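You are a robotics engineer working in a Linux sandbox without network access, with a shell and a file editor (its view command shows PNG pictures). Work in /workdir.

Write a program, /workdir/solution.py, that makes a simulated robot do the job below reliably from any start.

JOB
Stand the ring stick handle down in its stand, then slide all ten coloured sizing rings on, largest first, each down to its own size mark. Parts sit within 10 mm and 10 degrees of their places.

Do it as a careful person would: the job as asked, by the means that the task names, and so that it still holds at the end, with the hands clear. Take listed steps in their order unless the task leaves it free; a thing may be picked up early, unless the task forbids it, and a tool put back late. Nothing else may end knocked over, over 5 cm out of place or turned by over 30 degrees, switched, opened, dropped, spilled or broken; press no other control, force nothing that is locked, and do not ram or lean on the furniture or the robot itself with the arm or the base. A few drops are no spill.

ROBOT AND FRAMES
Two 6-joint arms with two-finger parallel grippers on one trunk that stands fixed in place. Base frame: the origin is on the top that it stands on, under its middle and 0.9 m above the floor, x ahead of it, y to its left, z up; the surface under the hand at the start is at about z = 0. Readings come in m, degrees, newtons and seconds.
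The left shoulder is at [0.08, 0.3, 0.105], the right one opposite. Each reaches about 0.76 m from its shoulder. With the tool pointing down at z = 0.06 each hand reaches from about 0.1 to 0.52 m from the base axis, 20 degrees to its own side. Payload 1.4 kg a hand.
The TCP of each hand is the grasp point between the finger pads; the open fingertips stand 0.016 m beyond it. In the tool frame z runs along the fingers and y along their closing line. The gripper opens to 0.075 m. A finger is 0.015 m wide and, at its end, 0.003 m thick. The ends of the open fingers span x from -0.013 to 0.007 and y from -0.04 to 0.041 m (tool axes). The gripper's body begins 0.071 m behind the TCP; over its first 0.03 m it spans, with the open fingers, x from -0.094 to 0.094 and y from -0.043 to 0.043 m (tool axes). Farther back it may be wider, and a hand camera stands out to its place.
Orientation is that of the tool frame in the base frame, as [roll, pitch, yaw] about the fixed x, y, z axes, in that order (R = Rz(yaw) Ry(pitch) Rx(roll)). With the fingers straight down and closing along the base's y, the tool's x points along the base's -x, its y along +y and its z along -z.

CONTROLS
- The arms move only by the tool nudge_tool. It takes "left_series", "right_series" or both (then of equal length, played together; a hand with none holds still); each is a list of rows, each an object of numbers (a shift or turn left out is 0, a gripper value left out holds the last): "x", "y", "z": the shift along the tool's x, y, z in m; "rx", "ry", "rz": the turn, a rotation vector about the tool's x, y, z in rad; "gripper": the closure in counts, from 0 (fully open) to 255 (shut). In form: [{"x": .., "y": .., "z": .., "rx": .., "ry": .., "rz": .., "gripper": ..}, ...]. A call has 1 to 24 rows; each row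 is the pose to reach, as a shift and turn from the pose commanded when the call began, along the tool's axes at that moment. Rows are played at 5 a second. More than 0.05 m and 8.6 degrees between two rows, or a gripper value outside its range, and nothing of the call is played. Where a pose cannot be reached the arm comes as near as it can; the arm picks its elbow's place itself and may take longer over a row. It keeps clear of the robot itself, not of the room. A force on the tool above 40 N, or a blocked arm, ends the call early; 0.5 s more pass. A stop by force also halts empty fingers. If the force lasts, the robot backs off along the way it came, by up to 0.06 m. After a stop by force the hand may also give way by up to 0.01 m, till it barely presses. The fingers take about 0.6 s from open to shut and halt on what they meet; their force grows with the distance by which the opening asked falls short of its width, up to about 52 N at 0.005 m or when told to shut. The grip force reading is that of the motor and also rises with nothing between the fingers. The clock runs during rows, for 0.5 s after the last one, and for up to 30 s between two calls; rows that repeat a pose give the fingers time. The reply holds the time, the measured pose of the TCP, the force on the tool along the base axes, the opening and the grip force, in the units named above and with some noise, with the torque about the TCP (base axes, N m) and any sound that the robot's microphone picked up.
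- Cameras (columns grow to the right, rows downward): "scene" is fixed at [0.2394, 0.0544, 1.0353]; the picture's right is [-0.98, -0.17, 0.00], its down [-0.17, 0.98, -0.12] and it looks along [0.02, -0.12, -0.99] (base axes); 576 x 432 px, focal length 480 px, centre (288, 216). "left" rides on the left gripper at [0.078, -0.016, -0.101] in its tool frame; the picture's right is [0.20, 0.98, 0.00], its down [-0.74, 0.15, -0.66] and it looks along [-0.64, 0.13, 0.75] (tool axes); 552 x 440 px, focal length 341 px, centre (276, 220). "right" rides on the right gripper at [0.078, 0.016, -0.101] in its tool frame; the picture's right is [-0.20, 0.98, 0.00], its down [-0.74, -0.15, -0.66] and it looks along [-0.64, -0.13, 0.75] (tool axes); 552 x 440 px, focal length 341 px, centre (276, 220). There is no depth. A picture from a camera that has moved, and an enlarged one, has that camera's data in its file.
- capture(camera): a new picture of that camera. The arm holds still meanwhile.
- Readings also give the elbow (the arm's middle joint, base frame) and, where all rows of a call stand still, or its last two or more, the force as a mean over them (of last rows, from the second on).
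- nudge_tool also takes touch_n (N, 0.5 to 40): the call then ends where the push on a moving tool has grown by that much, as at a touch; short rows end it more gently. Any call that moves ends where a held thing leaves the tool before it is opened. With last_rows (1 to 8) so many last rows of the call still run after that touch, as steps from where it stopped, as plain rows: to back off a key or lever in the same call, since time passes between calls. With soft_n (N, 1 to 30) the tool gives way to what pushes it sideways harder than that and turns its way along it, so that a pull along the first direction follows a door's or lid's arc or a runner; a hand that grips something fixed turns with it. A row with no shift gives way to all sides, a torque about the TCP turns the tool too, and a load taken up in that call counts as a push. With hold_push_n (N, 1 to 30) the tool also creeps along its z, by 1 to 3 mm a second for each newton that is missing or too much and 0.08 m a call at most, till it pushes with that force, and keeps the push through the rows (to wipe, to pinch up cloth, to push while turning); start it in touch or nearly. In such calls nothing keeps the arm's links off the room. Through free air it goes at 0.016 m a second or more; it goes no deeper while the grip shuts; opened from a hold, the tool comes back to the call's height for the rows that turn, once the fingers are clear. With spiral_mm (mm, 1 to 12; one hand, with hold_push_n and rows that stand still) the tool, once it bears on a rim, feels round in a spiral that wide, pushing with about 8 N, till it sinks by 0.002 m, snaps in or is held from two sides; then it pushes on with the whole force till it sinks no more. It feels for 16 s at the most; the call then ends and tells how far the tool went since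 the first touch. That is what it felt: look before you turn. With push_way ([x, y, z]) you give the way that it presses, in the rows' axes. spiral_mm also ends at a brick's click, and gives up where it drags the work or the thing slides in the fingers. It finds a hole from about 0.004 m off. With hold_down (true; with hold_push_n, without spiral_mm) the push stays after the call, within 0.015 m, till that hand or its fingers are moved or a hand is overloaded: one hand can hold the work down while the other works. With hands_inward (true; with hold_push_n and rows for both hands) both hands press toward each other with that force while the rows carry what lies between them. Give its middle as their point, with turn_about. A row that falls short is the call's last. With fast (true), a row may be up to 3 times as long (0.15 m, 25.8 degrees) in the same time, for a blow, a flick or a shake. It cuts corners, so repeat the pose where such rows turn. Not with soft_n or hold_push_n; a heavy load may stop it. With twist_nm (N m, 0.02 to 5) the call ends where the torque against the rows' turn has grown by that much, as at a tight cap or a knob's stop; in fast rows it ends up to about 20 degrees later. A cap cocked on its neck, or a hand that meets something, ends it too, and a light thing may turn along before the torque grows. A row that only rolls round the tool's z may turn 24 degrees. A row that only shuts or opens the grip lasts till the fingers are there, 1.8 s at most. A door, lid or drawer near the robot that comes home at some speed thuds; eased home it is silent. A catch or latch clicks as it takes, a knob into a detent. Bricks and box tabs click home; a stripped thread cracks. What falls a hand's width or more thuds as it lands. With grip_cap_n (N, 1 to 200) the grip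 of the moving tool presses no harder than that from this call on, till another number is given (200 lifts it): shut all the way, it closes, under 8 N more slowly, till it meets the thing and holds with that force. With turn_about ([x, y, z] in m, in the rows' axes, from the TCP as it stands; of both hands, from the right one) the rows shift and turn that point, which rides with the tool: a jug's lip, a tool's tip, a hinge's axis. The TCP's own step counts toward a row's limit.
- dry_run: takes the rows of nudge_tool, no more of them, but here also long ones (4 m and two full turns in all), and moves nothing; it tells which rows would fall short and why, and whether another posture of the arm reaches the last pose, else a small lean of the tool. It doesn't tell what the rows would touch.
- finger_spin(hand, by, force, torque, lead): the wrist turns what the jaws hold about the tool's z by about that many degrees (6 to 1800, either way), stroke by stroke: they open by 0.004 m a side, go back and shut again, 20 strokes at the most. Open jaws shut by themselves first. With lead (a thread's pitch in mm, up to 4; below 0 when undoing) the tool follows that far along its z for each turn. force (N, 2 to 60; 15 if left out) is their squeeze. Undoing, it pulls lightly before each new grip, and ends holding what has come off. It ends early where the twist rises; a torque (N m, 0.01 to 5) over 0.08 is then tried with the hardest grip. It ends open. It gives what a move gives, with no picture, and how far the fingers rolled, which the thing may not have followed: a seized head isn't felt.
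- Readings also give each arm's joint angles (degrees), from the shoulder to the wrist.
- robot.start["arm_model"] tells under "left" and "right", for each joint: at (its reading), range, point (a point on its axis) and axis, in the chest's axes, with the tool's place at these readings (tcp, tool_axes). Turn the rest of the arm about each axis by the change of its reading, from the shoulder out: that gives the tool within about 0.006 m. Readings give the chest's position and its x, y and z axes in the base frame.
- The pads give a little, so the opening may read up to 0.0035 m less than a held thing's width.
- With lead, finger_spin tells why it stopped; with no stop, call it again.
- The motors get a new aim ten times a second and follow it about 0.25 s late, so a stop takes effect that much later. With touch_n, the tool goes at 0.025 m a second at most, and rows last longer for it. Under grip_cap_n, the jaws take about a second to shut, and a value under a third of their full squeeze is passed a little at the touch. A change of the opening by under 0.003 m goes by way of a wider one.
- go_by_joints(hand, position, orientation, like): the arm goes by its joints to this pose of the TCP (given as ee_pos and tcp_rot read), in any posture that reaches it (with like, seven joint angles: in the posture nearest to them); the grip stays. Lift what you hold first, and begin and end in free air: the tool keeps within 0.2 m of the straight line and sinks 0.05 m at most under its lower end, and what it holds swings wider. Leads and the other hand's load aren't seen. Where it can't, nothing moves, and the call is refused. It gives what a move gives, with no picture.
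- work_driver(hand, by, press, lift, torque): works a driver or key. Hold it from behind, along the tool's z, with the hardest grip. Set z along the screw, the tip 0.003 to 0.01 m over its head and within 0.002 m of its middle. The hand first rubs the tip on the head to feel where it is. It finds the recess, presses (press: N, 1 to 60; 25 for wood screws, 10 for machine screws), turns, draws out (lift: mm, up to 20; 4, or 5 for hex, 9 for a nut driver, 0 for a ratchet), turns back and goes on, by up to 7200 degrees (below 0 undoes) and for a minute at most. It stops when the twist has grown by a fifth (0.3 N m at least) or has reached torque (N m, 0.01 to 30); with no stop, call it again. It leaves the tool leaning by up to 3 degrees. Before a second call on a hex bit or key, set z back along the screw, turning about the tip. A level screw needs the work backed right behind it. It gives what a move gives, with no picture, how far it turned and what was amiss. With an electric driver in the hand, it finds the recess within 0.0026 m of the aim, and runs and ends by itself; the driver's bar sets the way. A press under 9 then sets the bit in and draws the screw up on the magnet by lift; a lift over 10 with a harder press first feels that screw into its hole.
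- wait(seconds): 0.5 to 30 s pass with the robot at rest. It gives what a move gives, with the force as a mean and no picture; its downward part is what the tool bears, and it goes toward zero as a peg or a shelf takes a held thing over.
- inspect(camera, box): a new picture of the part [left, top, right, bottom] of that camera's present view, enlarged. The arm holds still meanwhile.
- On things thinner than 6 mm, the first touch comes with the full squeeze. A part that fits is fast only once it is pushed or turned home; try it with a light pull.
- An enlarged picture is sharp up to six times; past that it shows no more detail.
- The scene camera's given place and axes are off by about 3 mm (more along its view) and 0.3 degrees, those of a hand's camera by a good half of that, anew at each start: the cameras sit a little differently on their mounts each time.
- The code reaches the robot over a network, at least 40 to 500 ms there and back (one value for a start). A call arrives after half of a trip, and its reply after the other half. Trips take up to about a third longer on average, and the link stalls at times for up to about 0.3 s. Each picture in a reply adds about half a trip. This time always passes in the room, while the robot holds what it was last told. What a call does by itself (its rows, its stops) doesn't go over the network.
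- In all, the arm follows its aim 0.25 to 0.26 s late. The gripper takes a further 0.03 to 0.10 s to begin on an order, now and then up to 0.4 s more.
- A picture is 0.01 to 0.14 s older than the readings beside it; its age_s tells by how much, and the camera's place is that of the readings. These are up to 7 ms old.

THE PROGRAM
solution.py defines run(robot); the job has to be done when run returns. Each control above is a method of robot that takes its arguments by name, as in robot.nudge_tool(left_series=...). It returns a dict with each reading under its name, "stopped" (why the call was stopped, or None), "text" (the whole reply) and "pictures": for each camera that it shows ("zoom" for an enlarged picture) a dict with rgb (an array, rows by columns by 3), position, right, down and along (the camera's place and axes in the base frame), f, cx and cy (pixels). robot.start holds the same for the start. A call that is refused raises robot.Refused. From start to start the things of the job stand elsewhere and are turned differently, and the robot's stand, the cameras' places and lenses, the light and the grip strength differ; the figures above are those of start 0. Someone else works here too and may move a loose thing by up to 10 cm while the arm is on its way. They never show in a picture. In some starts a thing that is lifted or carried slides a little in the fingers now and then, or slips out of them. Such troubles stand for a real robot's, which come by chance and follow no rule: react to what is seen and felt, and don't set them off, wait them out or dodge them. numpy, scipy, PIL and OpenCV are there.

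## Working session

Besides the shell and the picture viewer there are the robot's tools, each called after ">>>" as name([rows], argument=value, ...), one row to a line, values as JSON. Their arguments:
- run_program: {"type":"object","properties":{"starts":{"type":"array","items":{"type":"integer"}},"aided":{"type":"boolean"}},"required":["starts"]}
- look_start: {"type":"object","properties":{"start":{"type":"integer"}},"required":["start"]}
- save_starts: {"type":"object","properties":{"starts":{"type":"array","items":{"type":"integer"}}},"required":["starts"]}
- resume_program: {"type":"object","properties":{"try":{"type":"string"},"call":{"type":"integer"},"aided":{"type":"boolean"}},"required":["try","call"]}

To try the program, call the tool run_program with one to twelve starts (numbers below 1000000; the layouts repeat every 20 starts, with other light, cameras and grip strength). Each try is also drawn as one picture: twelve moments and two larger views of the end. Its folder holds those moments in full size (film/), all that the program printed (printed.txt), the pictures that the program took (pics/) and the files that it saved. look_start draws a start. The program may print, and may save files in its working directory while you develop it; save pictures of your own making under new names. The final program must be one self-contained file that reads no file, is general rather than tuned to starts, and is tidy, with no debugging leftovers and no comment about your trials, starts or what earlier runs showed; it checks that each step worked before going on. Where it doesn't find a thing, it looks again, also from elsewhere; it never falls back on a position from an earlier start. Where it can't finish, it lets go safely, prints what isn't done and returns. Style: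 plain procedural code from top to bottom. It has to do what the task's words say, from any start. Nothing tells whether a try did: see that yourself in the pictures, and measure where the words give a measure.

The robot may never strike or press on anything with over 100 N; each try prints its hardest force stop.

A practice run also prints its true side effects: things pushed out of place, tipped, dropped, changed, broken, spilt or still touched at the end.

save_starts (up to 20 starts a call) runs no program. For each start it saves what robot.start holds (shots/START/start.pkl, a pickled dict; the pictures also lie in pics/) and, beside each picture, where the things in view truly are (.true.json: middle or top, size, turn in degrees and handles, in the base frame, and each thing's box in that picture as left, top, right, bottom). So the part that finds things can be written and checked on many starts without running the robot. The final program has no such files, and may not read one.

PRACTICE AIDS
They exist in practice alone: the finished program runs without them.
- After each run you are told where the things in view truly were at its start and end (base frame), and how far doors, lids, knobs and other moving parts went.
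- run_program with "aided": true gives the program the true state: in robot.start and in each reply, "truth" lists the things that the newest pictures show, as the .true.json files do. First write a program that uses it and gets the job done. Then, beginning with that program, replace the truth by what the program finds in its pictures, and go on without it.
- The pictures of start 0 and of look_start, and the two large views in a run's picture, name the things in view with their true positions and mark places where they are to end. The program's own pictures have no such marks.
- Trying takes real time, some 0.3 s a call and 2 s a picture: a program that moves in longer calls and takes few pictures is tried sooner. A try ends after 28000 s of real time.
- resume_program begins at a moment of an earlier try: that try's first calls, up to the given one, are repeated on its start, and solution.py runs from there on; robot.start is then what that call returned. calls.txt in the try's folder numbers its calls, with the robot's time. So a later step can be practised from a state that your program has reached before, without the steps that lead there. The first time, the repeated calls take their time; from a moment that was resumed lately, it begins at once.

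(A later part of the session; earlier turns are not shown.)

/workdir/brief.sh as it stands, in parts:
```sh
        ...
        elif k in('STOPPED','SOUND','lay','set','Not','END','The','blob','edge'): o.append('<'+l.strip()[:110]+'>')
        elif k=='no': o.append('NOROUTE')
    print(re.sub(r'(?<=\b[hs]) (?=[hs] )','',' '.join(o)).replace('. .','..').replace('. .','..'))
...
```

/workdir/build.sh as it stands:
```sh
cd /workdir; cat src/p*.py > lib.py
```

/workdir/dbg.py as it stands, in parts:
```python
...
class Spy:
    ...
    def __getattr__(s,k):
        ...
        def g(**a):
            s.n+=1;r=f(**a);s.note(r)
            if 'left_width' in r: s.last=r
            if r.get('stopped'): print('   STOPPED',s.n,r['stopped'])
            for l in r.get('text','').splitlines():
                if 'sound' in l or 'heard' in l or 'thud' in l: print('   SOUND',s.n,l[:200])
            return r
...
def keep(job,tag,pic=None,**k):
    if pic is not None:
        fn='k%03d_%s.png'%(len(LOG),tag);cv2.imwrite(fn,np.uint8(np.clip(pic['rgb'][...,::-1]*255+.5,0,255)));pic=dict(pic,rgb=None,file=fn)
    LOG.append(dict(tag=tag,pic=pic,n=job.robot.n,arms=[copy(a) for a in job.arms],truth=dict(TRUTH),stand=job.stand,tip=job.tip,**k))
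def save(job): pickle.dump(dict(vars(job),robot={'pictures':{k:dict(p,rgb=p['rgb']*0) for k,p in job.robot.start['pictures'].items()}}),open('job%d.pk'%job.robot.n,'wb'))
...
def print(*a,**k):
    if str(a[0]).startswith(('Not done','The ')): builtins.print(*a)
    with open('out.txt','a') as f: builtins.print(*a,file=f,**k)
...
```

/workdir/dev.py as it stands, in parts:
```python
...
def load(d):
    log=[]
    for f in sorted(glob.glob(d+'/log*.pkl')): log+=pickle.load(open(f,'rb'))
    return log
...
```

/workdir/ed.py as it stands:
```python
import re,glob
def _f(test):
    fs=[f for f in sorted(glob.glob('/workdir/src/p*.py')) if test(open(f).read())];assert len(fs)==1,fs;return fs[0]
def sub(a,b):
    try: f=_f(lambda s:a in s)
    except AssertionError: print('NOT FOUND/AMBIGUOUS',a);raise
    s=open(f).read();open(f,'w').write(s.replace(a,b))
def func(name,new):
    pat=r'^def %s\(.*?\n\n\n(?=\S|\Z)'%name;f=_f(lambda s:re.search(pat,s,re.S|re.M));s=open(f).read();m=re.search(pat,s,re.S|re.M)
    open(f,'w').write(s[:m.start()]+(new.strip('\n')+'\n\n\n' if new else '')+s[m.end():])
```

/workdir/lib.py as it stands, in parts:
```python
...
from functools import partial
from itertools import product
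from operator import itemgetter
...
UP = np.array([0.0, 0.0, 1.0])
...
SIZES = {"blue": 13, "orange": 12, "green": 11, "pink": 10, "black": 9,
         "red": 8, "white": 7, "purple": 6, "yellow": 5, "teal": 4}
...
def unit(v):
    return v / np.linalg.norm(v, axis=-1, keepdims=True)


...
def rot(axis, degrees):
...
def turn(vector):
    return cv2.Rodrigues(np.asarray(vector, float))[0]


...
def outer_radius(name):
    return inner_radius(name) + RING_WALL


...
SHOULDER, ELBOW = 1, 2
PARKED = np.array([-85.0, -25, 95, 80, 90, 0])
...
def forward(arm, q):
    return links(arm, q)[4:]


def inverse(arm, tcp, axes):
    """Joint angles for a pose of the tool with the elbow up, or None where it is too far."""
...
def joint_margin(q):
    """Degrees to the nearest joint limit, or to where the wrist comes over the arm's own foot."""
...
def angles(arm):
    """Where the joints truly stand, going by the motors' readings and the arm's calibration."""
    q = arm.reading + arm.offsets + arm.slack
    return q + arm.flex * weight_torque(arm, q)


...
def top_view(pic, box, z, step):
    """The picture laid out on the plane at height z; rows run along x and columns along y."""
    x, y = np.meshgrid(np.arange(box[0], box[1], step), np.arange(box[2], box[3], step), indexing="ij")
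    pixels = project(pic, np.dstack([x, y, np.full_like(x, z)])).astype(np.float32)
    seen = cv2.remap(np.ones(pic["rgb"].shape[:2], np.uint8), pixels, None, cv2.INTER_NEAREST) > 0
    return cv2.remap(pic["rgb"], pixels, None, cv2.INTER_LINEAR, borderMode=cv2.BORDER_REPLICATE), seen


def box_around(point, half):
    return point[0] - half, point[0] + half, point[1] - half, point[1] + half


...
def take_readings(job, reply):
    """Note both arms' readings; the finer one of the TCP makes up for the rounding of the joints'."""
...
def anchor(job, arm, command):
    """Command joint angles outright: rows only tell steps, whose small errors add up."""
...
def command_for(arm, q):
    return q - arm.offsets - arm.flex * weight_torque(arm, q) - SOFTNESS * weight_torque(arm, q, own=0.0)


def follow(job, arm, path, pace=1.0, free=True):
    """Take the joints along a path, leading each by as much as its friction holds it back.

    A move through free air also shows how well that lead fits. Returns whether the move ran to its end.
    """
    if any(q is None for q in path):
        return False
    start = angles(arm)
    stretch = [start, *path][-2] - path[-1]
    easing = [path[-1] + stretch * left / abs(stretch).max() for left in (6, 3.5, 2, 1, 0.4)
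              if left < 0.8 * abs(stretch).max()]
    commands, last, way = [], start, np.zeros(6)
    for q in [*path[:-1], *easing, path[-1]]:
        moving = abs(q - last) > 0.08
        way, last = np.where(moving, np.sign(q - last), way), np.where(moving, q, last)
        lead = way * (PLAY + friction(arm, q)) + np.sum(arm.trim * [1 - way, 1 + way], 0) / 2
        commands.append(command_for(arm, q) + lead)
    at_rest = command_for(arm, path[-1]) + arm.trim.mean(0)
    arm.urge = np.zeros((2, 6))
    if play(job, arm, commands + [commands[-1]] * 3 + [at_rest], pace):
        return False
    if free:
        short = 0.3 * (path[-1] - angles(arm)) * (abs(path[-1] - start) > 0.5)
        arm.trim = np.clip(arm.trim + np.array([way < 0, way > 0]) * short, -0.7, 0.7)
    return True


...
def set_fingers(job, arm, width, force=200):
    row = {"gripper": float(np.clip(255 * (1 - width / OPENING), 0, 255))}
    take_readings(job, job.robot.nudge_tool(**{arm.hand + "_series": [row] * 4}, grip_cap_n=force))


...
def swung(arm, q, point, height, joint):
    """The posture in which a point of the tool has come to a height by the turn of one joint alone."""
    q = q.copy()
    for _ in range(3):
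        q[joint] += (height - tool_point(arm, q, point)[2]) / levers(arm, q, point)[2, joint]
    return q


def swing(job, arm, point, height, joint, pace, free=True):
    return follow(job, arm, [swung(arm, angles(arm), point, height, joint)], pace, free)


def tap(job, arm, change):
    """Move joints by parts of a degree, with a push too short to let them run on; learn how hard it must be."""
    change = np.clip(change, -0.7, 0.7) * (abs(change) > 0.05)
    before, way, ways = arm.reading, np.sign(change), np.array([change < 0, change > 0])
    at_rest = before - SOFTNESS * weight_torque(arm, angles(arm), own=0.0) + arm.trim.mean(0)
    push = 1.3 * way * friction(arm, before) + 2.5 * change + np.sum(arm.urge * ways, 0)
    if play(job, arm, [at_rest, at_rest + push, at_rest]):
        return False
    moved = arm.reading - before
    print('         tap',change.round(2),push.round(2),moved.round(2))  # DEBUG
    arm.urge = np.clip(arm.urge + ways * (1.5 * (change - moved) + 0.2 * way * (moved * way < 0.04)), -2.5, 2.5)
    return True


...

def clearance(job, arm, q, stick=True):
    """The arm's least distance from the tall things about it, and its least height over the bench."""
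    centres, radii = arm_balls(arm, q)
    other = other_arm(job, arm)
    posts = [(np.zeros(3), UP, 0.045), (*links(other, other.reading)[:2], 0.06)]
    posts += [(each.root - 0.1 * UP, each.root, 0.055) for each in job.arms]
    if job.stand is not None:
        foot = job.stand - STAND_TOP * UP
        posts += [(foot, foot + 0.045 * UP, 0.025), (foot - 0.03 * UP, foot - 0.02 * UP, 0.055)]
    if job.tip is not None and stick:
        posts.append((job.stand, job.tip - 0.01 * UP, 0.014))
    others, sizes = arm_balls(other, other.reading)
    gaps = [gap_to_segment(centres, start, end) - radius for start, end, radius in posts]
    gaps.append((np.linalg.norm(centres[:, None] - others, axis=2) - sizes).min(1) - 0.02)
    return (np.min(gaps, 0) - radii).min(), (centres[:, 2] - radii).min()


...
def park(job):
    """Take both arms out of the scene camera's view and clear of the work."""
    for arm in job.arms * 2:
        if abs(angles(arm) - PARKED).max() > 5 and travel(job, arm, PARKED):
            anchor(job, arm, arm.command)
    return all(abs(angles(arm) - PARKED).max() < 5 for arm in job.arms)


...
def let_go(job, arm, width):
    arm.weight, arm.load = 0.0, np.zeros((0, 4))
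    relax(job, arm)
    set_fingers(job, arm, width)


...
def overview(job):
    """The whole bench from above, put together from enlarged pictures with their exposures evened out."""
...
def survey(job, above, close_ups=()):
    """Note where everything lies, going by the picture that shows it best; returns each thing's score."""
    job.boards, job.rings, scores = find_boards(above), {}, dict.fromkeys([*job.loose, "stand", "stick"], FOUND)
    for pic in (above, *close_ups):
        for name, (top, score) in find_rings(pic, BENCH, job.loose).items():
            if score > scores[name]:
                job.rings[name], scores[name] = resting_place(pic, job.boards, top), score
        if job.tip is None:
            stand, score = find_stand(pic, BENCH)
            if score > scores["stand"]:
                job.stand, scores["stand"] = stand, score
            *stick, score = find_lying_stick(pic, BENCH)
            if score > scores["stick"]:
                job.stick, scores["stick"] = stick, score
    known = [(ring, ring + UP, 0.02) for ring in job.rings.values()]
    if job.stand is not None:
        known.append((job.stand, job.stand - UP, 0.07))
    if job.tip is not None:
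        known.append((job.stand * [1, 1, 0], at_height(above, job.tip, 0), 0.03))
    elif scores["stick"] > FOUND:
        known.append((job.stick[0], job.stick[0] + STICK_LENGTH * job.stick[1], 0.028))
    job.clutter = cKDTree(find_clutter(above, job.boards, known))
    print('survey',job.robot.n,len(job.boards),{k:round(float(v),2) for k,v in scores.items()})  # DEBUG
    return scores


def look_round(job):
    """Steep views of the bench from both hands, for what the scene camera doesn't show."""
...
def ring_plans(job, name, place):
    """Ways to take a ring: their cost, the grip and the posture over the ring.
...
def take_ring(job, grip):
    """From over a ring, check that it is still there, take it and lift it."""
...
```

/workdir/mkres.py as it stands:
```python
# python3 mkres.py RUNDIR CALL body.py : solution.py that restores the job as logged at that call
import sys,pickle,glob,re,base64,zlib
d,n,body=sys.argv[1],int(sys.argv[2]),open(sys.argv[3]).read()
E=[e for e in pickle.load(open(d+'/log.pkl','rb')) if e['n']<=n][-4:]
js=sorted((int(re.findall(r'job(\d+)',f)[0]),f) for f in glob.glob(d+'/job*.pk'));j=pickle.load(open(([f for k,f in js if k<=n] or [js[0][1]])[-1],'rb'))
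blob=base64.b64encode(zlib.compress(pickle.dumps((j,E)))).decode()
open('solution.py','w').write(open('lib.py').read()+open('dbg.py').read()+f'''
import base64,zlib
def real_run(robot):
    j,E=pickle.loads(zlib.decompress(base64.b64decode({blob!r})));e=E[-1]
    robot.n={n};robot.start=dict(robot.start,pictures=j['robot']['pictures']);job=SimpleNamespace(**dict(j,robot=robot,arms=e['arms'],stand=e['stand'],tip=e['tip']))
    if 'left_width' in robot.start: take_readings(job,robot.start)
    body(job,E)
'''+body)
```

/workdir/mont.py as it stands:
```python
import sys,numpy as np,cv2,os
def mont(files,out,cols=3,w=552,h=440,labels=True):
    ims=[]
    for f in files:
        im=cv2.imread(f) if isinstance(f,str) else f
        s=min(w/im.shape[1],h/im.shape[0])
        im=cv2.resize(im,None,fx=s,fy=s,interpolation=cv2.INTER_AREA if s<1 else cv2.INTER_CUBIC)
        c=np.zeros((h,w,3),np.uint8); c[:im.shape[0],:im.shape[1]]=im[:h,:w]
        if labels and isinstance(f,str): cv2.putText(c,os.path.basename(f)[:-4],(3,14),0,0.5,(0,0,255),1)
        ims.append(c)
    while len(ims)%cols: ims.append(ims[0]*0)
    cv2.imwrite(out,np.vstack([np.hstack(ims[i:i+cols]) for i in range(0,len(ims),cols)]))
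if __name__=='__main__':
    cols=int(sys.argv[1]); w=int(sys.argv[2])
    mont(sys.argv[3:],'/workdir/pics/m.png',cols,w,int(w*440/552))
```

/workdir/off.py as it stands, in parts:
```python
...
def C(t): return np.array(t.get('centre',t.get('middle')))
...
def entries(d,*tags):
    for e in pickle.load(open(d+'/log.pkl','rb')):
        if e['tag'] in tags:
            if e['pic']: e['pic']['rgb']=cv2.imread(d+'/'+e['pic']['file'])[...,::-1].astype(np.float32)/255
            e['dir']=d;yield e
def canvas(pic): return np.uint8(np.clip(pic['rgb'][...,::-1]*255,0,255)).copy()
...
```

```bash
cd /workdir && cp -r src src_034 && python3 - <<'E'
from ed import *
func('play','''
def rows_through(poses):
    """The rows that lead the tool from the first of these poses through the others."""
    origin, frame = poses[0]
    rows = [[*(tcp - origin) @ frame, *Rotation.from_matrix(frame.T @ axes).as_rotvec()] for tcp, axes in poses[1:]]
    return [dict(zip(("x", "y", "z", "rx", "ry", "rz"), map(float, row))) for row in rows]


def play(job, arm, commands, pace=1.0):
    """Lead the motors through these angles; returns whether the move ran to its end."""
    steps = [arm.command]
    for end in commands:
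        for count in range(1, 400):
            poses = [forward(arm, q) for q in np.linspace(steps[-1], end, count + 1)]
            if all(np.linalg.norm(a[0] - b[0]) < 0.045 * pace
                   and np.trace(a[1].T @ b[1]) > 1 + 2 * np.cos(0.14 * pace) for a, b in zip(poses, poses[1:])):
                break
        steps.extend(np.linspace(steps[-1], end, count + 1)[1:])
    for part in np.array_split(steps[1:], (len(steps) + 22) // 24):
        rows = rows_through([forward(arm, q) for q in [arm.command, *part]])
        reply = job.robot.nudge_tool(**{arm.hand + "_series": rows})
        take_readings(job, reply)
        arm.command = part[-1]
        if reply["stopped"] or "out of reach" in reply["text"] or abs(arm.reading - arm.command).max() > 12:
            anchor(job, arm, arm.reading)
            return False
    return True
''')
sub("    if play(job, arm, commands + [commands[-1]] * 3 + [at_rest], pace):","    if not play(job, arm, commands + [commands[-1]] * 3 + [at_rest], pace):")
sub("    if play(job, arm, [at_rest, at_rest + push, at_rest]):","    if not play(job, arm, [at_rest, at_rest + push, at_rest]):")
func('route','''
def routes(job, arm, start, goal):
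    """Runs of postures that lead from one to another clear of everything, the shortest first."""
    need = np.min([clearance(job, arm, start), clearance(job, arm, goal), (0.035, 0.055)], 0) - 0.004

    def free(a, b):
        between = job.chance.permutation(np.linspace(a, b, int(abs(b - a).max() / 3) + 3)[1:-1])
        return all(joint_margin(q) > 0 and (clearance(job, arm, q) >= need).all() for q in between)

    options = [[goal]]
    for tucked in ([-25, 110, 70], [-25, 95, 80], [-42, 112, 80], [-15, 55, 85]):
        first, last = (np.concatenate([end[:1], tucked, end[4:]]) for end in (start, goal))
        options += [[first, goal], [last, goal], [(first + last) / 2, goal], [first, last, goal]]
    for spread in np.linspace(5, 40, 150):
        options.append([*(np.linspace(start, goal, 4)[1:3] + job.chance.normal(0, spread, 6)), goal])
    for path in sorted(options, key=lambda p: np.linalg.norm(np.diff([start, *p], axis=0), axis=1).sum()):
        if all(joint_margin(q) > 3 for q in path[:-1]) and all(free(a, b) for a, b in zip([start, *path], path)):
            yield path


def in_reach(job, arm, path):
    """Ask the robot whether the arm can follow a path without coming too near the robot itself."""
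    commands = [arm.command, *(command_for(arm, q) for q in path)]
    steps = [q for a, b in zip(commands, commands[1:]) for q in np.linspace(a, b, 24 // len(path) + 1)[1:]]
    try:
        reply = job.robot.dry_run(**{arm.hand + "_series": rows_through([forward(arm, q) for q in [arm.command, *steps]])})
    except job.robot.Refused:
        print('   DRY refused')  # DEBUG
        return False
    if "fall short" in reply["text"]: print('   DRY',job.robot.n,np.round(path).tolist(),reply['text'][:150])  # DEBUG
    return "fall short" not in reply["text"]
''')
func('travel','''
def travel(job, arm, goal, pace=1.0, then=()):
    """Take the arm through free air to a posture from which it can go on through others; returns whether it got there."""
    if joint_margin(goal) > 0:
        for path in islice(routes(job, arm, angles(arm), goal), 3):
            if in_reach(job, arm, [*path, *then]):
                return follow(job, arm, path, pace) and abs(angles(arm) - goal).max() < 5
    print('   no route',arm.hand,angles(arm).round(),goal)  # DEBUG
    return False
''')
sub("from itertools import product","from itertools import islice, product")
sub('''    for arm in job.arms * 2:
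        if abs(angles(arm) - PARKED).max() > 5 and travel(job, arm, PARKED):
            anchor''','''    for arm in job.arms * 3:
        if abs(angles(arm) - PARKED).max() > 5:
            travel(job, arm, PARKED)
            anchor''')
sub('''def clearance(job, arm, q, stick=True):''','def clearance(job, arm, q):')
sub('if job.tip is not None and stick:','if job.tip is not None:')
E
grep -n "stick=False\|stick=True\| play(\|route(" src/*.py
python3 - <<'E'
s=open('/workdir/dbg.py').read()
s=s.replace("if 'sound' in l or","if 'out of reach' in l: print('   STOPPED',s.n,l[:200])\n                if 'sound' in l or")
open('/workdir/dbg.py','w').write(s)
s=open('/workdir/brief.sh').read()
s=s.replace("elif k=='no':","elif k=='DRY': o.append('D')\n        elif k=='no':")
open('/workdir/brief.sh','w').write(s)
E
cat > b4.py <<'E'
def body(job,E):
    # stand rings on their rims, for pictures
    for arm in job.arms: anchor(job,arm,arm.reading)
    for name in job.loose:
        park(job)
        plans=[p for p in ring_plans(job,name,job.rings[name]) if p[1].tilt==45 and abs(p[2][4]-90)>38]
        for cost,grip,q in sorted(plans,key=itemgetter(0)):
            arm=grip.arm;place=job.rings[name]
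            ax=forward(arm,swung(arm,q,grip.hold,place[2],SHOULDER))[1]
            ax=min((ax@rot('y',a) for a in(88,-88)),key=lambda m:m[2,2])
            q2=inverse(arm,place+0.007*UP-ax@grip.hold,ax)
            if joint_margin(q2)<3 or min(clearance(job,arm,q2)+np.array([0,.02]))<0.005: continue
            set_fingers(job,arm,grip.opening)
            if not travel(job,arm,q): continue
            if take_ring(job,grip):
                q3=swung(arm,q2,grip.hold,.05,SHOULDER)
                travel(job,arm,q3,.7)
                swing(job,arm,grip.hold,place[2]+outer_radius(name)-0.004,SHOULDER,.2,free=False)
                let_go(job,arm,grip.opening);follow(job,arm,[q3],.4)
            break
    park(job);keep(job,'above',overview(job));save(job)
    for n in SIZES: builtins.print(n,TRUTH[n+' sizing ring']['tilt'],end=' ')
    look_round(job)
E
sh build.sh; ls runs/033_start{63,65,67,73,74,75,76,77,78}/job1[0-9][0-9].pk
```

```text
src/p3_motion.py:37:def play(job, arm, commands, pace=1.0):
src/p3_motion.py:81:    if not play(job, arm, commands + [commands[-1]] * 3 + [at_rest], pace):
src/p3_motion.py:91:    play(job, arm, [arm.reading] * 2)
src/p3_motion.py:142:    if not play(job, arm, [at_rest, at_rest + push, at_rest]):
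runs/033_start63/job179.pk
runs/033_start65/job167.pk
runs/033_start65/job197.pk
runs/033_start67/job194.pk
runs/033_start73/job165.pk
runs/033_start73/job192.pk
runs/033_start74/job176.pk
runs/033_start75/job188.pk
runs/033_start76/job190.pk
runs/033_start77/job172.pkls: cannot access 'runs/033_start78/job1[0-9][0-9].pk': No such file or directory
```

```bash
cd /workdir && python3 - <<'E'
s=open('mkres.py').read()
s=s.replace("blob=","if n in dict(js): E.append(dict(arms=j['arms'],stand=j['stand'],tip=j['tip']))\nblob=")
open('mkres.py','w').write(s)
E
python3 mkres.py runs/033_start77 172 b4.py
```

```text
(no output)
```

>>> resume_program(try="033_start77", call=172, aided=true)

```text
start 77: the program ran to its end; ended at 798 s after 275 calls; force stops 0; side effects: none; picture: runs/035_start77/film.png
truly, at the start (base frame, m): ring stick stand middle [0.423, 0.156, 0.03], turned 67.0 degrees; ring stick middle [0.487, -0.086, 0.01], turned 90.0 degrees; black sizing ring middle [0.304, 0.217, 0.004], turned 159.0 degrees; blue sizing ring middle [0.309, -0.03, 0.004], turned -113.0 degrees; purple sizing ring middle [0.241, -0.156, 0.01], turned -93.0 degrees; green sizing ring middle [0.333, 0.14, 0.004], turned -111.0 degrees; teal sizing ring middle [0.379, 0.057, 0.004], turned 31.0 degrees; white sizing ring middle [0.201, -0.107, 0.01], turned 28.0 degrees; orange sizing ring middle [0.471, -0.201, 0.004], turned -97.0 degrees; yellow sizing ring middle [0.407, -0.144, 0.004], turned -52.0 degrees; red sizing ring middle [0.222, -0.303, 0.01], turned -142.0 degrees; pink sizing ring middle [0.309, -0.266, 0.004], turned -165.0 degrees; brass wire spool middle [0.502, 0.32, 0.011], turned -90.0 degrees; wrapped bead ring middle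 [0.455, 0.437, 0.004], turned -90.0 degrees; steel bench block middle [0.33, 0.45, 0.01], turned -82.0 degrees; wire nippers handle middle [0.555, 0.226, 0.007], turned to 20.0 degrees (shut 20.0, open 0.0)
truly, at the end (base frame, m): ring stick stand middle [0.423, 0.156, 0.03], turned 67.0 degrees; ring stick middle [0.423, 0.156, 0.157], turned -179.0 degrees; black sizing ring middle [0.323, 0.217, 0.004], turned 49.0 degrees; blue sizing ring middle [0.312, -0.03, 0.013], turned -54.0 degrees; purple sizing ring middle [0.239, -0.162, 0.016], turned -102.0 degrees; green sizing ring middle [0.333, 0.14, 0.004], turned -111.0 degrees; teal sizing ring middle [0.377, 0.057, 0.004], turned 30.0 degrees; white sizing ring middle [0.201, -0.108, 0.01], turned 28.0 degrees; orange sizing ring middle [0.474, -0.219, 0.004], turned 116.0 degrees; yellow sizing ring middle [0.408, -0.142, 0.01], turned 25.0 degrees; red sizing ring middle [0.223, -0.303, 0.017], turned -130.0 degrees; pink sizing ring middle [0.311, -0.264, 0.012], turned 149.0 degrees; steel bench block middle [0.33, 0.45, 0.01], turned -82.0 degrees; rawhide mallet middle [0.263, 0.641, 0.019], turned 86.0 degrees; ring size board middle [0.226, -0.216, 0.003], turned -90.0 degrees; bench brush middle [0.341, -0.662, 0.008], turned 5.0 degrees
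truly, parts that move: wire nippers handle turns from 20 (shut) to 0 (open) degrees: 20 at the start, 20 to 20 on the way, 20 at the end; chain-nose pliers handle turns from 34 (shut) to 0 (open) degrees: 34 at the start, 34 to 34 on the way, 34 at the end; green ring box lid turns from 0 (shut) to 95 (open) degrees: -0 at the start, -0 to -0 on the way, -0 at the end
blue 90 orange 180 green 0 pink 90 black 180 red 90 white 0 purple 90 yellow 90 teal 0
```

```bash
cd /workdir && grep -v "tap\|anchor" $(ls -d runs/* | tail -1)/out.txt | cut -c1-250
```

```text
   DRY 176 [[12.0, -31.0, 101.0, 74.0, 60.0, -43.0], [54.0, -11.0, 95.0, 71.0, 45.0, -79.0], [41.0, 36.0, 78.0, 74.0, 46.0, -108.0]] left hand would fall short: row 12 (row 12: joint 4 at its end (1 is at the shoulder); short by 0.019 m and 248.0 deg
   DRY 177 [[41.0, -25.0, 95.0, 80.0, 46.0, -108.0], [41.0, 36.0, 78.0, 74.0, 46.0, -108.0]] left hand would fall short: row 10 (row 10: joint 4 at its end (1 is at the shoulder); short by 0.04 m and 237.0 degrees; another posture of the arm r
   DRY 178 [[-85.0, -25.0, 95.0, 80.0, 90.0, -0.0], [41.0, -25.0, 95.0, 80.0, 46.0, -108.0], [41.0, 36.0, 78.0, 74.0, 46.0, -108.0]] left hand would fall short: row 15 (row 15: joint 4 at its end (1 is at the shoulder); short by 0.06 m and 231.0 degr
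   no route left [-85. -25.  95.  80.  90.  -0.] [  41.421   35.954   78.311   73.62    46.163 -108.002]
   hover 0 0.77 [ 0.9  1.5 -2.5] 1.0 paint 0.63
      line_up [1.]
   touch [-0.7 -0.6 -1.6]
   width -0.001
   hover 0 0.74 [ 0.9 -1.4 -2.6] 1.0 paint 0.97
      line_up [1.1]
   touch [ 1.5 -0.4 -2.5]
   width -0.001
   DRY 219 [[-57.0, -20.0, 108.0, 74.0, 80.0, -21.0], [-24.0, -11.0, 117.0, 62.0, 65.0, -50.0], [14.0, 4.0, 123.0, 44.0, 45.0, -87.0]] left hand would fall short: row 24 (row 24: joint 6 at its end (1 is at the shoulder); short by 0.018 m and 178.0 d
   DRY 220 [[-60.0, -11.0, 107.0, 73.0, 84.0, -27.0], [-27.0, -1.0, 117.0, 61.0, 69.0, -55.0], [14.0, 4.0, 123.0, 44.0, 45.0, -87.0]] left hand would fall short: row 24 (row 24: joint 6 at its end (1 is at the shoulder); short by 0.019 m and 177.0 de
   DRY 221 [[-36.0, -25.0, 110.0, 70.0, 67.0, -43.0], [14.0, 4.0, 123.0, 44.0, 45.0, -87.0]] left hand would fall short: row 24 (row 24: joint 6 at its end (1 is at the shoulder); short by 0.017 m and 180.0 degrees; another posture of the arm 
   no route left [-85. -25.  95.  80.  90.  -0.] [ 14.017   4.028 122.971  44.392  44.7   -86.683]
   DRY 223 [[14.0, 10.0, 116.0, 56.0, 45.0, -101.0]] left hand would fall short: row 22, 23, 24 (row 22: joint 6 at its end (1 is at the shoulder); short by 0.016 m and 174.0 degrees; another posture of 
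   DRY 224 [[-85.0, -25.0, 95.0, 80.0, 90.0, 0.0], [14.0, 10.0, 116.0, 56.0, 45.0, -101.0]] left hand would fall short: row 23, 24 (row 23: joint 6 at its end (1 is at the shoulder); short by 0.03 m and 170.0 degrees; another posture of the a
   DRY 225 [[-51.0, -12.0, 98.0, 74.0, 76.0, -29.0], [-18.0, -0.0, 105.0, 66.0, 61.0, -62.0], [14.0, 10.0, 116.0, 56.0, 45.0, -101.0]] left hand would fall short: row 22, 23, 24 (row 22: joint 6 at its end (1 is at the shoulder); short by 0.016 m and
   no route left [-85. -25.  95.  80.  90.   0.] [  14.158    9.808  115.77    55.668   45.147 -100.647]
   hover 0 0.76 [ 2.8 -1.1 -1.3] 1.0 paint 0.71
      line_up [3.6 1.2 1.1 1.3 1.  1.  0.1]
   touch [-1.   0.6 -1.9]
   width -0.0009
   hover 0 0.72 [ 1.4  1.6 -0.9] 1.0 paint 0.75
      line_up [1.6 2.5 0.7]
   touch [ 0.7  0.2 -0.9]
   width -0.0005
   hover 0 0.74 [-0.2  0.  -1.1] 2.0 paint 0.75
      line_up [1.5]
   touch [-1.1  1.8 -1.9]
   width -0.0009
   hover 0 0.65 [-1.1 -0.6  0. ] 1.0 paint 0.93
      line_up [1.5]
   STOPPED 295 left hand out of reach, approached as far as the arm can: row 2 (row 2: the arm would meet the robot's body; short by 0.007 m and 1.0 degrees)
   touch [  1.3   7.  -29.8]
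   width -0.0207
   hover 0 0.77 [ 1.7 -0.1 -1.6] 2.0 paint 0.7
      line_up [2.3 2.  0.4]
   touch [-2.  -2.8 -1.8]
   width -0.0009
   DRY 326 [[10.0, 26.0, 96.0, 57.0, 44.0, -96.0]] right hand would fall short: row 23, 24 (row 23: joint 4, 6 at its end (1 is at the shoulder); short by 0.017 m and 166.0 degrees; another posture of 
   DRY 327 [[-85.0, -25.0, 95.0, 80.0, 90.0, 0.0], [10.0, 26.0, 96.0, 57.0, 44.0, -96.0]] right hand would fall short: row 24 (row 24: joint 4, 6 at its end (1 is at the shoulder); short by 0.03 m and 161.0 degrees; another posture of the a
   DRY 328 [[-45.0, -5.0, 94.0, 76.0, 71.0, -36.0], [-14.0, 11.0, 94.0, 68.0, 56.0, -68.0], [10.0, 26.0, 96.0, 57.0, 44.0, -96.0]] right hand would fall short: row 23, 24 (row 23: joint 4, 6 at its end (1 is at the shoulder); short by 0.013 m and 166
   no route right [-85. -25.  95.  80.  90.   0.] [ 10.305  25.649  95.896  57.47   44.462 -95.717]
   hover 0 0.75 [ 1.  -2.2 -3.2] 1.0 paint 0.97
      line_up [2.9 2.3 0.8]
   touch [ 0.7 -0.8 -2.4]
   width -0.0011
cpu 9.804825522
END [-108, -131, -144, -150, -172, -172, -193, -200, -220, -239]
```

```bash
cd /workdir && python3 - <<'E'
from ed import *
func('rows_through','''
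def rows_through(poses):
    """The rows that lead the tool from the first of these poses through the others, also past half a turn."""
    origin, frame = poses[0]
    rows, last = [], np.zeros(3)
    for tcp, axes in poses[1:]:
        vector = Rotation.from_matrix(frame.T @ axes).as_rotvec()
        last = vector - 2 * np.pi * unit(vector) if np.linalg.norm(vector - last) > np.pi else vector
        rows.append(dict(zip(("x", "y", "z", "rx", "ry", "rz"), map(float, [*(tcp - origin) @ frame, *last]))))
    return rows
''')
E
sh build.sh; python3 mkres.py runs/033_start76 190 b4.py
cat > r1.py <<'E'
from off import *
import sys
ims=[]
for d in sys.argv[1:]:
    e=list(entries(d,'above'))[-1];p=e['pic']
    for n in SIZES:
        t=e['truth'][n+' sizing ring']
        if 60<t['tilt']<120:
            ims.append(cv2.resize(canvas(dict(rgb=top_view(p,box_around(C(t),.03),C(t)[2],.0006)[0])),(300,300),interpolation=cv2.INTER_CUBIC))
mont.mont(ims,'pics/m.png',7,200,200)
E
```

```text
(no output)
```

>>> resume_program(try="033_start76", call=190, aided=true)

```text
start 76: the program ran to its end; ended at 770 s after 271 calls; force stops 0; side effects: none; picture: runs/036_start76/film.png
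truly, at the start (base frame, m): ring stick stand middle [0.442, 0.045, 0.03], turned -97.0 degrees; ring stick middle [0.487, -0.036, 0.01], turned 90.0 degrees; black sizing ring middle [0.361, 0.184, 0.004], turned -34.0 degrees; blue sizing ring middle [0.303, -0.051, 0.004], turned 11.0 degrees; purple sizing ring middle [0.53, 0.084, 0.004], turned -36.0 degrees; green sizing ring middle [0.327, 0.261, 0.004], turned 111.0 degrees; teal sizing ring middle [0.232, -0.221, 0.01], turned 121.0 degrees; white sizing ring middle [0.356, 0.041, 0.004], turned -156.0 degrees; orange sizing ring middle [0.298, -0.11, 0.004], turned 120.0 degrees; yellow sizing ring middle [0.423, -0.232, 0.004], turned 43.0 degrees; red sizing ring middle [0.351, -0.232, 0.004], turned -20.0 degrees; pink sizing ring middle [0.37, -0.16, 0.004], turned 21.0 degrees; brass wire spool middle [0.502, 0.37, 0.011], turned -90.0 degrees; wire nippers handle middle [0.555, 0.276, 0.007], turned to 20.0 degrees (shut 20.0, open 0.0); wire nippers middle [0.575, 0.245, 0.007], turned -142.0 degrees; wrapped bead ring middle [0.455, 0.487, 0.004], turned -90.0 degrees
truly, at the end (base frame, m): ring stick stand middle [0.399, -0.04, 0.042], turned -10.0 degrees; ring stick middle [0.317, -0.139, 0.031], turned 140.0 degrees; black sizing ring middle [0.368, 0.179, 0.011], turned -41.0 degrees; blue sizing ring middle [0.28, -0.04, 0.004], turned 31.0 degrees; purple sizing ring middle [0.53, 0.084, 0.004], turned -36.0 degrees; green sizing ring middle [0.328, 0.262, 0.012], turned 142.0 degrees; white sizing ring middle [0.354, 0.037, 0.011], turned 147.0 degrees; orange sizing ring middle [0.281, -0.101, 0.004], turned 136.0 degrees; yellow sizing ring middle [0.426, -0.23, 0.01], turned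 22.0 degrees; red sizing ring middle [0.354, -0.228, 0.011], turned -7.0 degrees; pink sizing ring middle [0.368, -0.139, 0.004], turned -8.0 degrees; steel bench block middle [0.33, 0.5, 0.01], turned -82.0 degrees; rawhide mallet middle [0.263, 0.691, 0.019], turned 86.0 degrees; bench brush middle [0.341, -0.612, 0.008], turned 5.0 degrees; ring size board middle [0.205, -0.193, 0.003], turned -96.0 degrees; ring size board middle [0.226, 0.165, 0.003], turned -90.0 degrees
truly, parts that move: wire nippers handle turns from 20 (shut) to 0 (open) degrees: 20 at the start, 20 to 20 on the way, 20 at the end; chain-nose pliers handle turns from 34 (shut) to 0 (open) degrees: 34 at the start, 34 to 34 on the way, 34 at the end; green ring box lid turns from 0 (shut) to 95 (open) degrees: -0 at the start, -0 to -0 on the way, -0 at the end
blue 0 orange 0 green 90 pink 180 black 90 red 90 white 90 purple 0 yellow 90 teal 3
```

```bash
cd /workdir && grep -c DRY $(ls -d runs/* | tail -1)/out.txt;  grep "DRY\|STOP" $(ls -d runs/* | tail -1)/out.txt | cut -c1-250 | head; python3 mkres.py runs/033_start65 167 b4.py
```

```text
0
```

>>> resume_program(try="033_start65", call=167, aided=true)

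```text
start 65: the program ran to its end; ended at 848 s after 270 calls; force stops 0; side effects: none; picture: runs/037_start65/film.png
truly, at the start (base frame, m): ring stick stand middle [0.372, -0.141, 0.03], turned 105.0 degrees; ring stick middle [0.437, 0.014, 0.01], turned 90.0 degrees; black sizing ring middle [0.291, 0.409, 0.004], turned -161.0 degrees; blue sizing ring middle [0.279, 0.094, 0.004], turned 175.0 degrees; purple sizing ring middle [0.342, -0.029, 0.004], turned 56.0 degrees; green sizing ring middle [0.226, 0.005, 0.004], turned -1.0 degrees; white sizing ring middle [0.462, 0.111, 0.004], turned 3.0 degrees; orange sizing ring middle [0.4, -0.041, 0.004], turned -8.0 degrees; yellow sizing ring middle [0.339, 0.156, 0.004], turned -5.0 degrees; red sizing ring middle [0.264, 0.151, 0.004], turned 93.0 degrees; pink sizing ring middle [0.198, -0.116, 0.01], turned -147.0 degrees; wire nippers handle middle [0.505, 0.326, 0.007], turned to 20.0 degrees (shut 20.0, open 0.0); stone bead middle [0.457, 0.178, 0.003], turned -94.0 degrees; wire nippers middle [0.525, 0.295, 0.007], turned -142.0 degrees; brass wire spool middle [0.452, 0.42, 0.011], turned -90.0 degrees; chain-nose pliers handle middle [0.534, -0.301, 0.005], turned to 34.0 degrees (shut 34.0, open 0.0)
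truly, at the end (base frame, m): ring stick stand middle [0.372, -0.141, 0.03], turned 105.0 degrees; ring stick middle [0.372, -0.14, 0.157], turned -13.0 degrees; black sizing ring middle [0.299, 0.414, 0.011], turned -130.0 degrees; blue sizing ring middle [0.258, 0.114, 0.004], turned -58.0 degrees; purple sizing ring middle [0.347, -0.031, 0.01], turned 132.0 degrees; green sizing ring middle [0.227, 0.007, 0.012], turned 71.0 degrees; white sizing ring middle [0.459, 0.113, 0.011], turned -25.0 degrees; orange sizing ring middle [0.4, -0.041, 0.004], turned -8.0 degrees; red sizing ring middle [0.259, 0.148, 0.011], turned 176.0 degrees; pink sizing ring middle [0.195, -0.113, 0.018], turned -169.0 degrees; steel bench block middle [0.28, 0.55, 0.01], turned -82.0 degrees; bench brush middle [0.291, -0.562, 0.008], turned 5.0 degrees; polishing cloth middle [0.294, -0.706, 0.009], its own corners [[0.23, -0.656, 0.005], [0.227, -0.738, 0.001], [0.375, -0.771, 0.001], [0.338, -0.621, 0.001]], 67% lying open; ring size board middle [0.173, 0.208, 0.003], turned -90.0 degrees; rawhide mallet middle [0.213, 0.741, 0.019], turned 86.0 degrees; ring size board middle [0.174, -0.156, 0.003], turned -89.0 degrees
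truly, parts that move: wire nippers handle turns from 20 (shut) to 0 (open) degrees: 20 at the start, 20 to 20 on the way, 20 at the end; chain-nose pliers handle turns from 34 (shut) to 0 (open) degrees: 34 at the start, 34 to 34 on the way, 34 at the end; green ring box lid turns from 0 (shut) to 95 (open) degrees: -0 at the start, -0 to -0 on the way, -0 at the end
blue 180 orange 0 green 90 pink 90 black 90 red 90 white 90 purple 90 yellow 180 teal 0
```

```bash
cd /workdir && grep "DRY\|STOP" $(ls -d runs/* | tail -1)/out.txt | cut -c1-250 | head; python3 r1.py runs/033_start84 runs/03[5-7]*
```

```text
   STOPPED 358 left hand out of reach, approached as far as the arm can: row 6 (row 6: joint 4 at its end (1 is at the shoulder); short by 0.004 m and 1.0 degrees)
   STOPPED 361 left hand out of reach, approached as far as the arm can: row 4 (row 4: joint 4 at its end (1 is at the shoulder); short by 0.007 m and 3.0 degrees)
   STOPPED 364 left hand out of reach, approached as far as the arm can: row 5 (row 5: joint 4 at its end (1 is at the shoulder); short by 0.007 m and 3.0 degrees)
   STOPPED 367 left hand out of reach, approached as far as the arm can: row 5 (row 5: joint 4 at its end (1 is at the shoulder); short by 0.006 m and 3.0 degrees)
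   STOPPED 370 left hand out of reach, approached as far as the arm can: row 5 (row 5: joint 4 at its end (1 is at the shoulder); short by 0.013 m and 6.0 degrees)
   STOPPED 373 left hand out of reach, approached as far as the arm can: row 5 (row 5: joint 4 at its end (1 is at the shoulder); short by 0.007 m and 4.0 degrees)
   STOPPED 385 left hand out of reach, approached as far as the arm can: row 4 (row 4: joint 4 at its end (1 is at the shoulder); short by 0.011 m and 2.0 degrees)
   STOPPED 391 left hand out of reach, approached as far as the arm can: row 3 (row 3: joint 4 at its end (1 is at the shoulder); short by 0.033 m and 6.0 degrees)
   STOPPED 403 right hand out of reach, approached as far as the arm can: row 4 (row 4: joint 4 at its end (1 is at the shoulder); short by 0.013 m and 6.0 degrees)
```

View /workdir/pics/m.png

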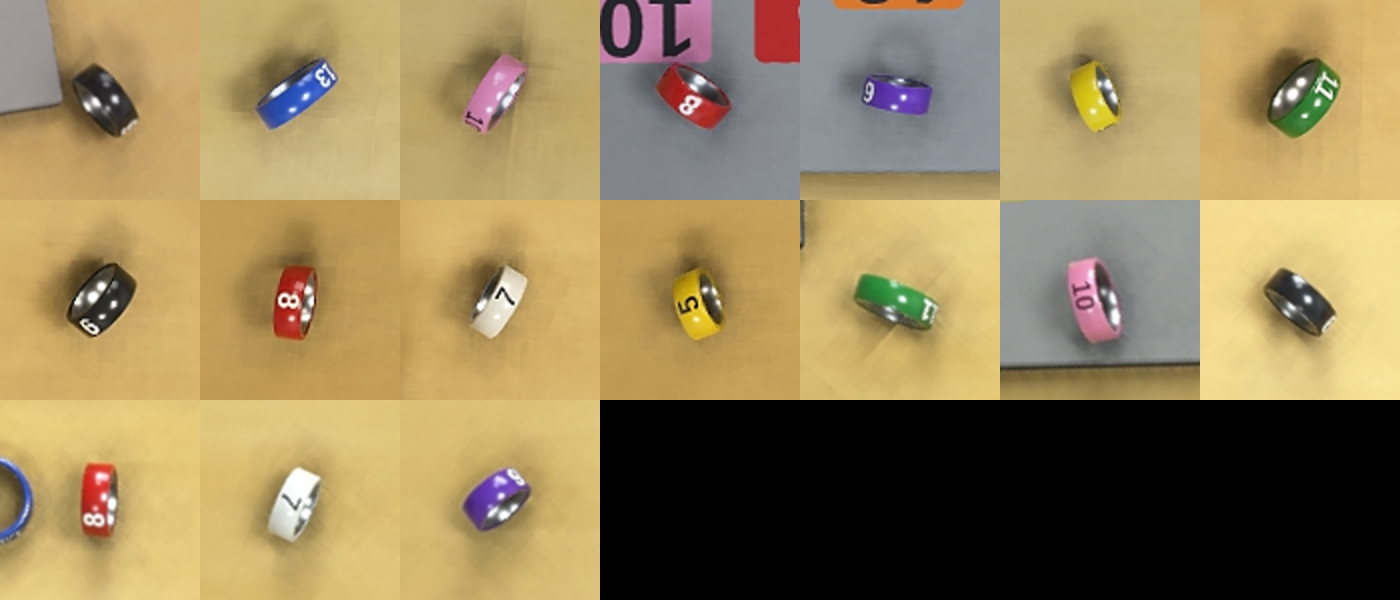

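View /workdir/runs/036_start76/film.png

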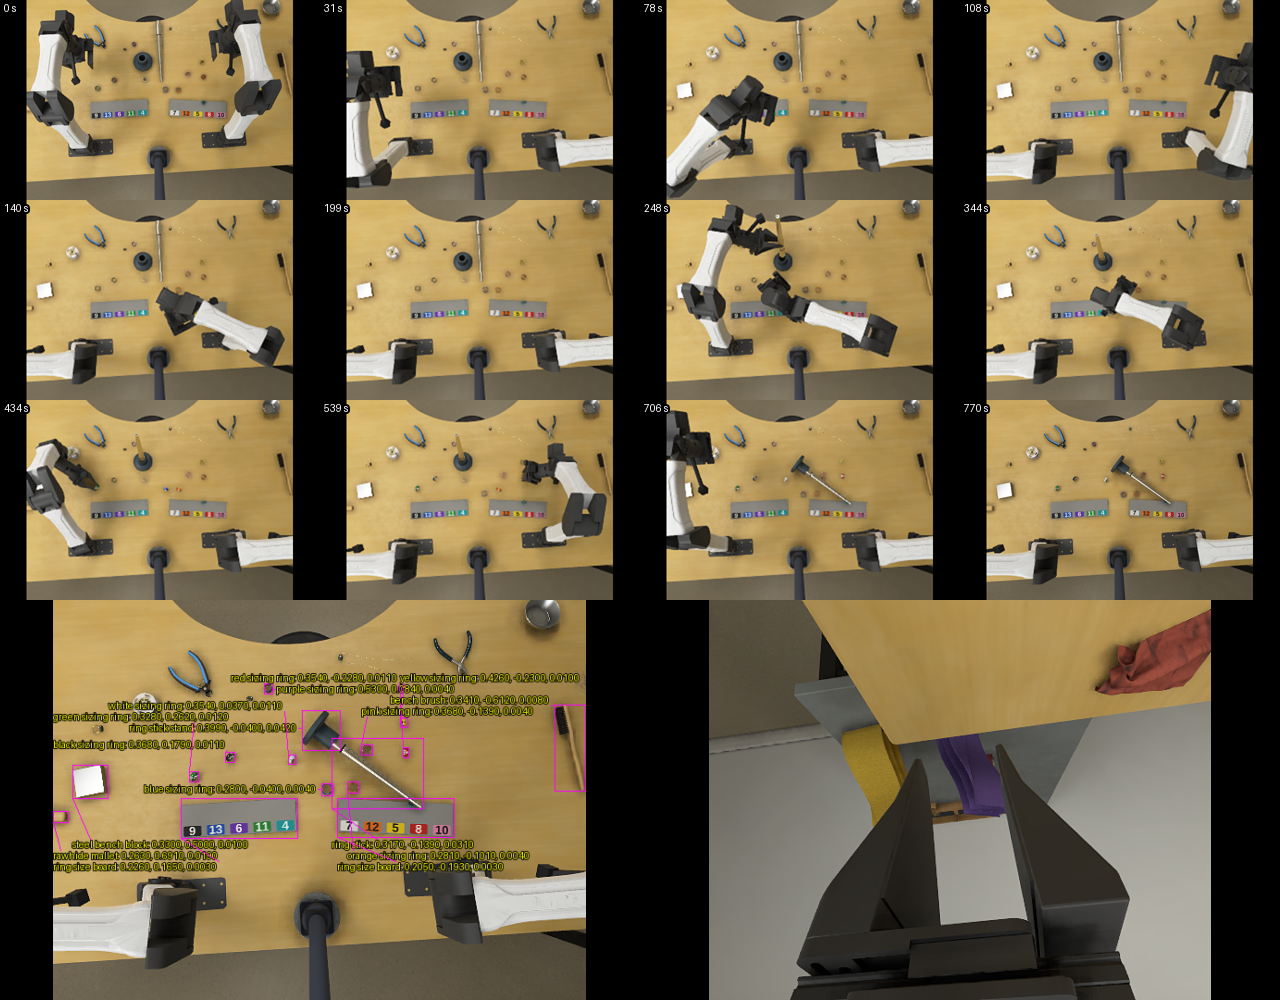

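```bash
cd /workdir && python3 -c "
from off import *
s=pickle.load(open('shots/0/start.pkl','rb'));print([j['range'] for j in s['arm_model']['left']['joints']] if 'joints' in s['arm_model']['left'] else s['arm_model']['left'])
for d in sorted(glob.glob('runs/0[1-3]*')):
    try: L=pickle.load(open(d+'/log.pkl','rb'))
    except Exception: continue
    last={};pn=0
    for e in L:
        if not isinstance(e,dict) or 'truth' not in e: break
        for n,t in e['truth'].items():
            if n in last and 'board' not in n and np.linalg.norm(C(t)-C(last[n]))>.015 and abs(C(t)[2]-C(last[n])[2])<.008 and (n=='ring stick stand' or 'sizing' in n or n=='ring stick'): print(d,pn,e['n'],e['tag'],n,C(last[n]),C(t))
        last=e['truth'];pn=e['n']
" | cut -c1-200 | head -50; grep -n "joint_margin" src/*.py | wc -l
```

```text
{'at': [0.54, 25.25, 0.0, 77.08, 78.18, 89.09, 1.04], 'range': [[-148.0, 173.0], [-88.0, 118.0], [0.0, 0.0], [2.0, 175.0], [-88.0, 88.0], [2.0, 178.0], [-118.0, 118.0]], 'point': [[0.06, 0.3, -0.0409]
runs/019_start7 522 537 tipscene black sizing ring [0.152 0.222 0.01 ] [0.198 0.298 0.004]
runs/020_start42 537 550 tipscene yellow sizing ring [ 0.251 -0.23   0.009] [ 0.26  -0.27   0.004]
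runs/020_start54 227 238 tipscene green sizing ring [ 0.266 -0.114  0.009] [ 0.28  -0.117  0.004]
runs/029_start62 470 484 tipscene yellow sizing ring [ 0.251 -0.231  0.009] [ 0.258 -0.27   0.004]
runs/033_start73 408 422 tipscene purple sizing ring [0.215 0.022 0.007] [0.259 0.026 0.004]
runs/033_start78 168 182 tipscene ring stick stand [ 0.284 -0.091  0.03 ] [ 0.338 -0.123  0.03 ]
runs/035_start77 203 230 hover orange sizing ring [ 0.471 -0.201  0.004] [ 0.474 -0.219  0.004]
runs/035_start77 255 275 hover black sizing ring [0.304 0.217 0.004] [0.323 0.217 0.004]
runs/036_start76 258 279 hover pink sizing ring [ 0.368 -0.163  0.004] [ 0.368 -0.139  0.004]
runs/037_start65 175 196 hover blue sizing ring [0.279 0.094 0.004] [0.258 0.114 0.004]
runs/037_start65 323 356 above yellow sizing ring [0.339 0.156 0.004] [0.341 0.135 0.004]
13
```

```bash
cd /workdir && python3 -c "
from off import *
for e in pickle.load(open('runs/036_start76/log.pkl','rb')): print(e['n'],e['tag'],e.get('name'),e['truth'].get('ring stick',{}).get('centre'),[a.reading.round() for a in e['arms']])
" | head -24; grep -v "tap\|anchor" runs/036_start76/out.txt | tail -22
```

```text
197 hover blue [0.442, 0.046, 0.157] [array([-85., -26.,  95.,  78.,  90.,   1.]), array([ 61.,  18., 106.,  56., 135., 100.])]
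218 hover orange [0.442, 0.046, 0.157] [array([-85., -26.,  95.,  78.,  90.,   1.]), array([ 56.,   4., 124.,  44., 135.,  89.])]
237 hover green [0.442, 0.046, 0.157] [array([ 29., -12., 139.,  34., 134.,  78.]), array([-85., -25.,  95.,  81.,  90.,   2.])]
258 hover pink [0.442, 0.046, 0.157] [array([-85., -26.,  96.,  77.,  90.,   1.]), array([  9.,  17., 108.,  56.,  45., -96.])]
279 hover black [0.442, 0.046, 0.157] [array([ 39.,   6., 122.,  42., 135.,  88.]), array([-85., -25.,  95.,  81.,  90.,   2.])]
297 hover red [0.442, 0.046, 0.157] [array([-85., -25.,  95.,  77.,  90.,   1.]), array([ -5.,   3., 124.,  45.,  45., -85.])]
317 hover white [0.442, 0.046, 0.157] [array([ 28.,  25.,  96.,  56.,  45., -94.]), array([-85., -25.,  95.,  81.,  90.,   2.])]
339 hover yellow [0.318, -0.139, 0.031] [array([-85., -26.,  96.,  77.,  90.,   2.]), array([ 25.,  23., 100.,  58., 135.,  99.])]
357 hover teal [0.317, -0.139, 0.031] [array([-85., -26.,  96.,  77.,  90.,   1.]), array([ 52., -47., 157.,  37., 131.,  61.])]
377 above None [0.317, -0.139, 0.031] [array([-85., -26.,  96.,  77.,  90.,   1.]), array([-85., -25.,  95.,  81.,  90.,   2.])]
380 round None [0.317, -0.139, 0.031] [array([-90., -39., 113.,  82.,  89.,   1.]), array([-85., -25.,  95.,  81.,  90.,   2.])]
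383 round None [0.317, -0.139, 0.031] [array([-60., -39., 113.,  83.,  90.,   1.]), array([-85., -25.,  95.,  81.,  90.,   2.])]
386 round None [0.317, -0.139, 0.031] [array([-30., -39., 113.,  83.,  89.,   1.]), array([-85., -25.,  95.,  81.,  90.,   2.])]
389 round None [0.317, -0.139, 0.031] [array([  0., -39., 113.,  83.,  90.,   2.]), array([-85., -25.,  95.,  81.,  90.,   2.])]
392 round None [0.317, -0.139, 0.031] [array([ 30., -39., 113.,  83.,  89.,   1.]), array([-85., -25.,  95.,  81.,  90.,   2.])]
395 round None [0.317, -0.139, 0.031] [array([ 60., -39., 113.,  82.,  90.,   1.]), array([-85., -25.,  95.,  81.,  90.,   2.])]
398 round None [0.317, -0.139, 0.031] [array([ 90., -39., 113.,  82.,  89.,   2.]), array([-85., -25.,  95.,  81.,  90.,   2.])]
401 round None [0.317, -0.139, 0.031] [array([59.,  8., 69., 83., 90.,  0.]), array([-85., -25.,  95.,  81.,  90.,   2.])]
404 round None [0.317, -0.139, 0.031] [array([30.,  7., 68., 83., 89.,  1.]), array([-85., -25.,  95.,  81.,  90.,   2.])]
407 round None [0.317, -0.139, 0.031] [array([-0.,  8., 68., 83., 90.,  1.]), array([-85., -25.,  95.,  81.,  90.,   2.])]
410 round None [0.317, -0.139, 0.031] [array([-30.,   8.,  69.,  83.,  90.,   1.]), array([-85., -25.,  95.,  81.,  90.,   2.])]
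413 round None [0.317, -0.139, 0.031] [array([-60.,   7.,  70.,  82.,  90.,   1.]), array([-85., -25.,  95.,  81.,  90.,   2.])]
416 round None [0.317, -0.139, 0.031] [array([-90.,   8.,  69.,  82.,  90.,   1.]), array([-85., -25.,  95.,  81.,  90.,   2.])]
422 round None [0.317, -0.139, 0.031] [array([-85., -26.,  95.,  78.,  90.,   1.]), array([-90., -38., 112.,  86.,  91.,   2.])]
      line_up [2.3 1.9 0.5]
   touch [-0.6  0.8 -2.9]
   width -0.0007
   hover 0 0.71 [ 1.7  0.5 -1.7] 0.0 paint 0.71
      line_up [1.6]
   touch [ 2.6  1.4 -1.7]
   width -0.0008
   hover 0 0.71 [ 2.3 -2.3 -0.1] 2.0 paint 0.33
      line_up [1.1]
   touch [-0.9 -0.2 -1.9]
   width -0.0008
   hover 0 0.69 [ 2.3  1.8 -0.9] 0.0 paint 0.48
      line_up [5.5 2.3 1.3 0.3]
   touch [-0.3 -0.6 -1.9]
   width -0.0007
   hover 0 0.69 [ 0.3 -0.4 -0.8] 3.0 paint 0.89
      line_up [1.]
   touch [-1.7 -2.5 -1.5]
   width -0.0008
   hover 0 0.48 [  1.8 -10.6   3. ] 17.0 paint 0.93
cpu 9.813378681
END [-117, -131, -136, -158, -165, -178, -192, -212, -220, -233]
```

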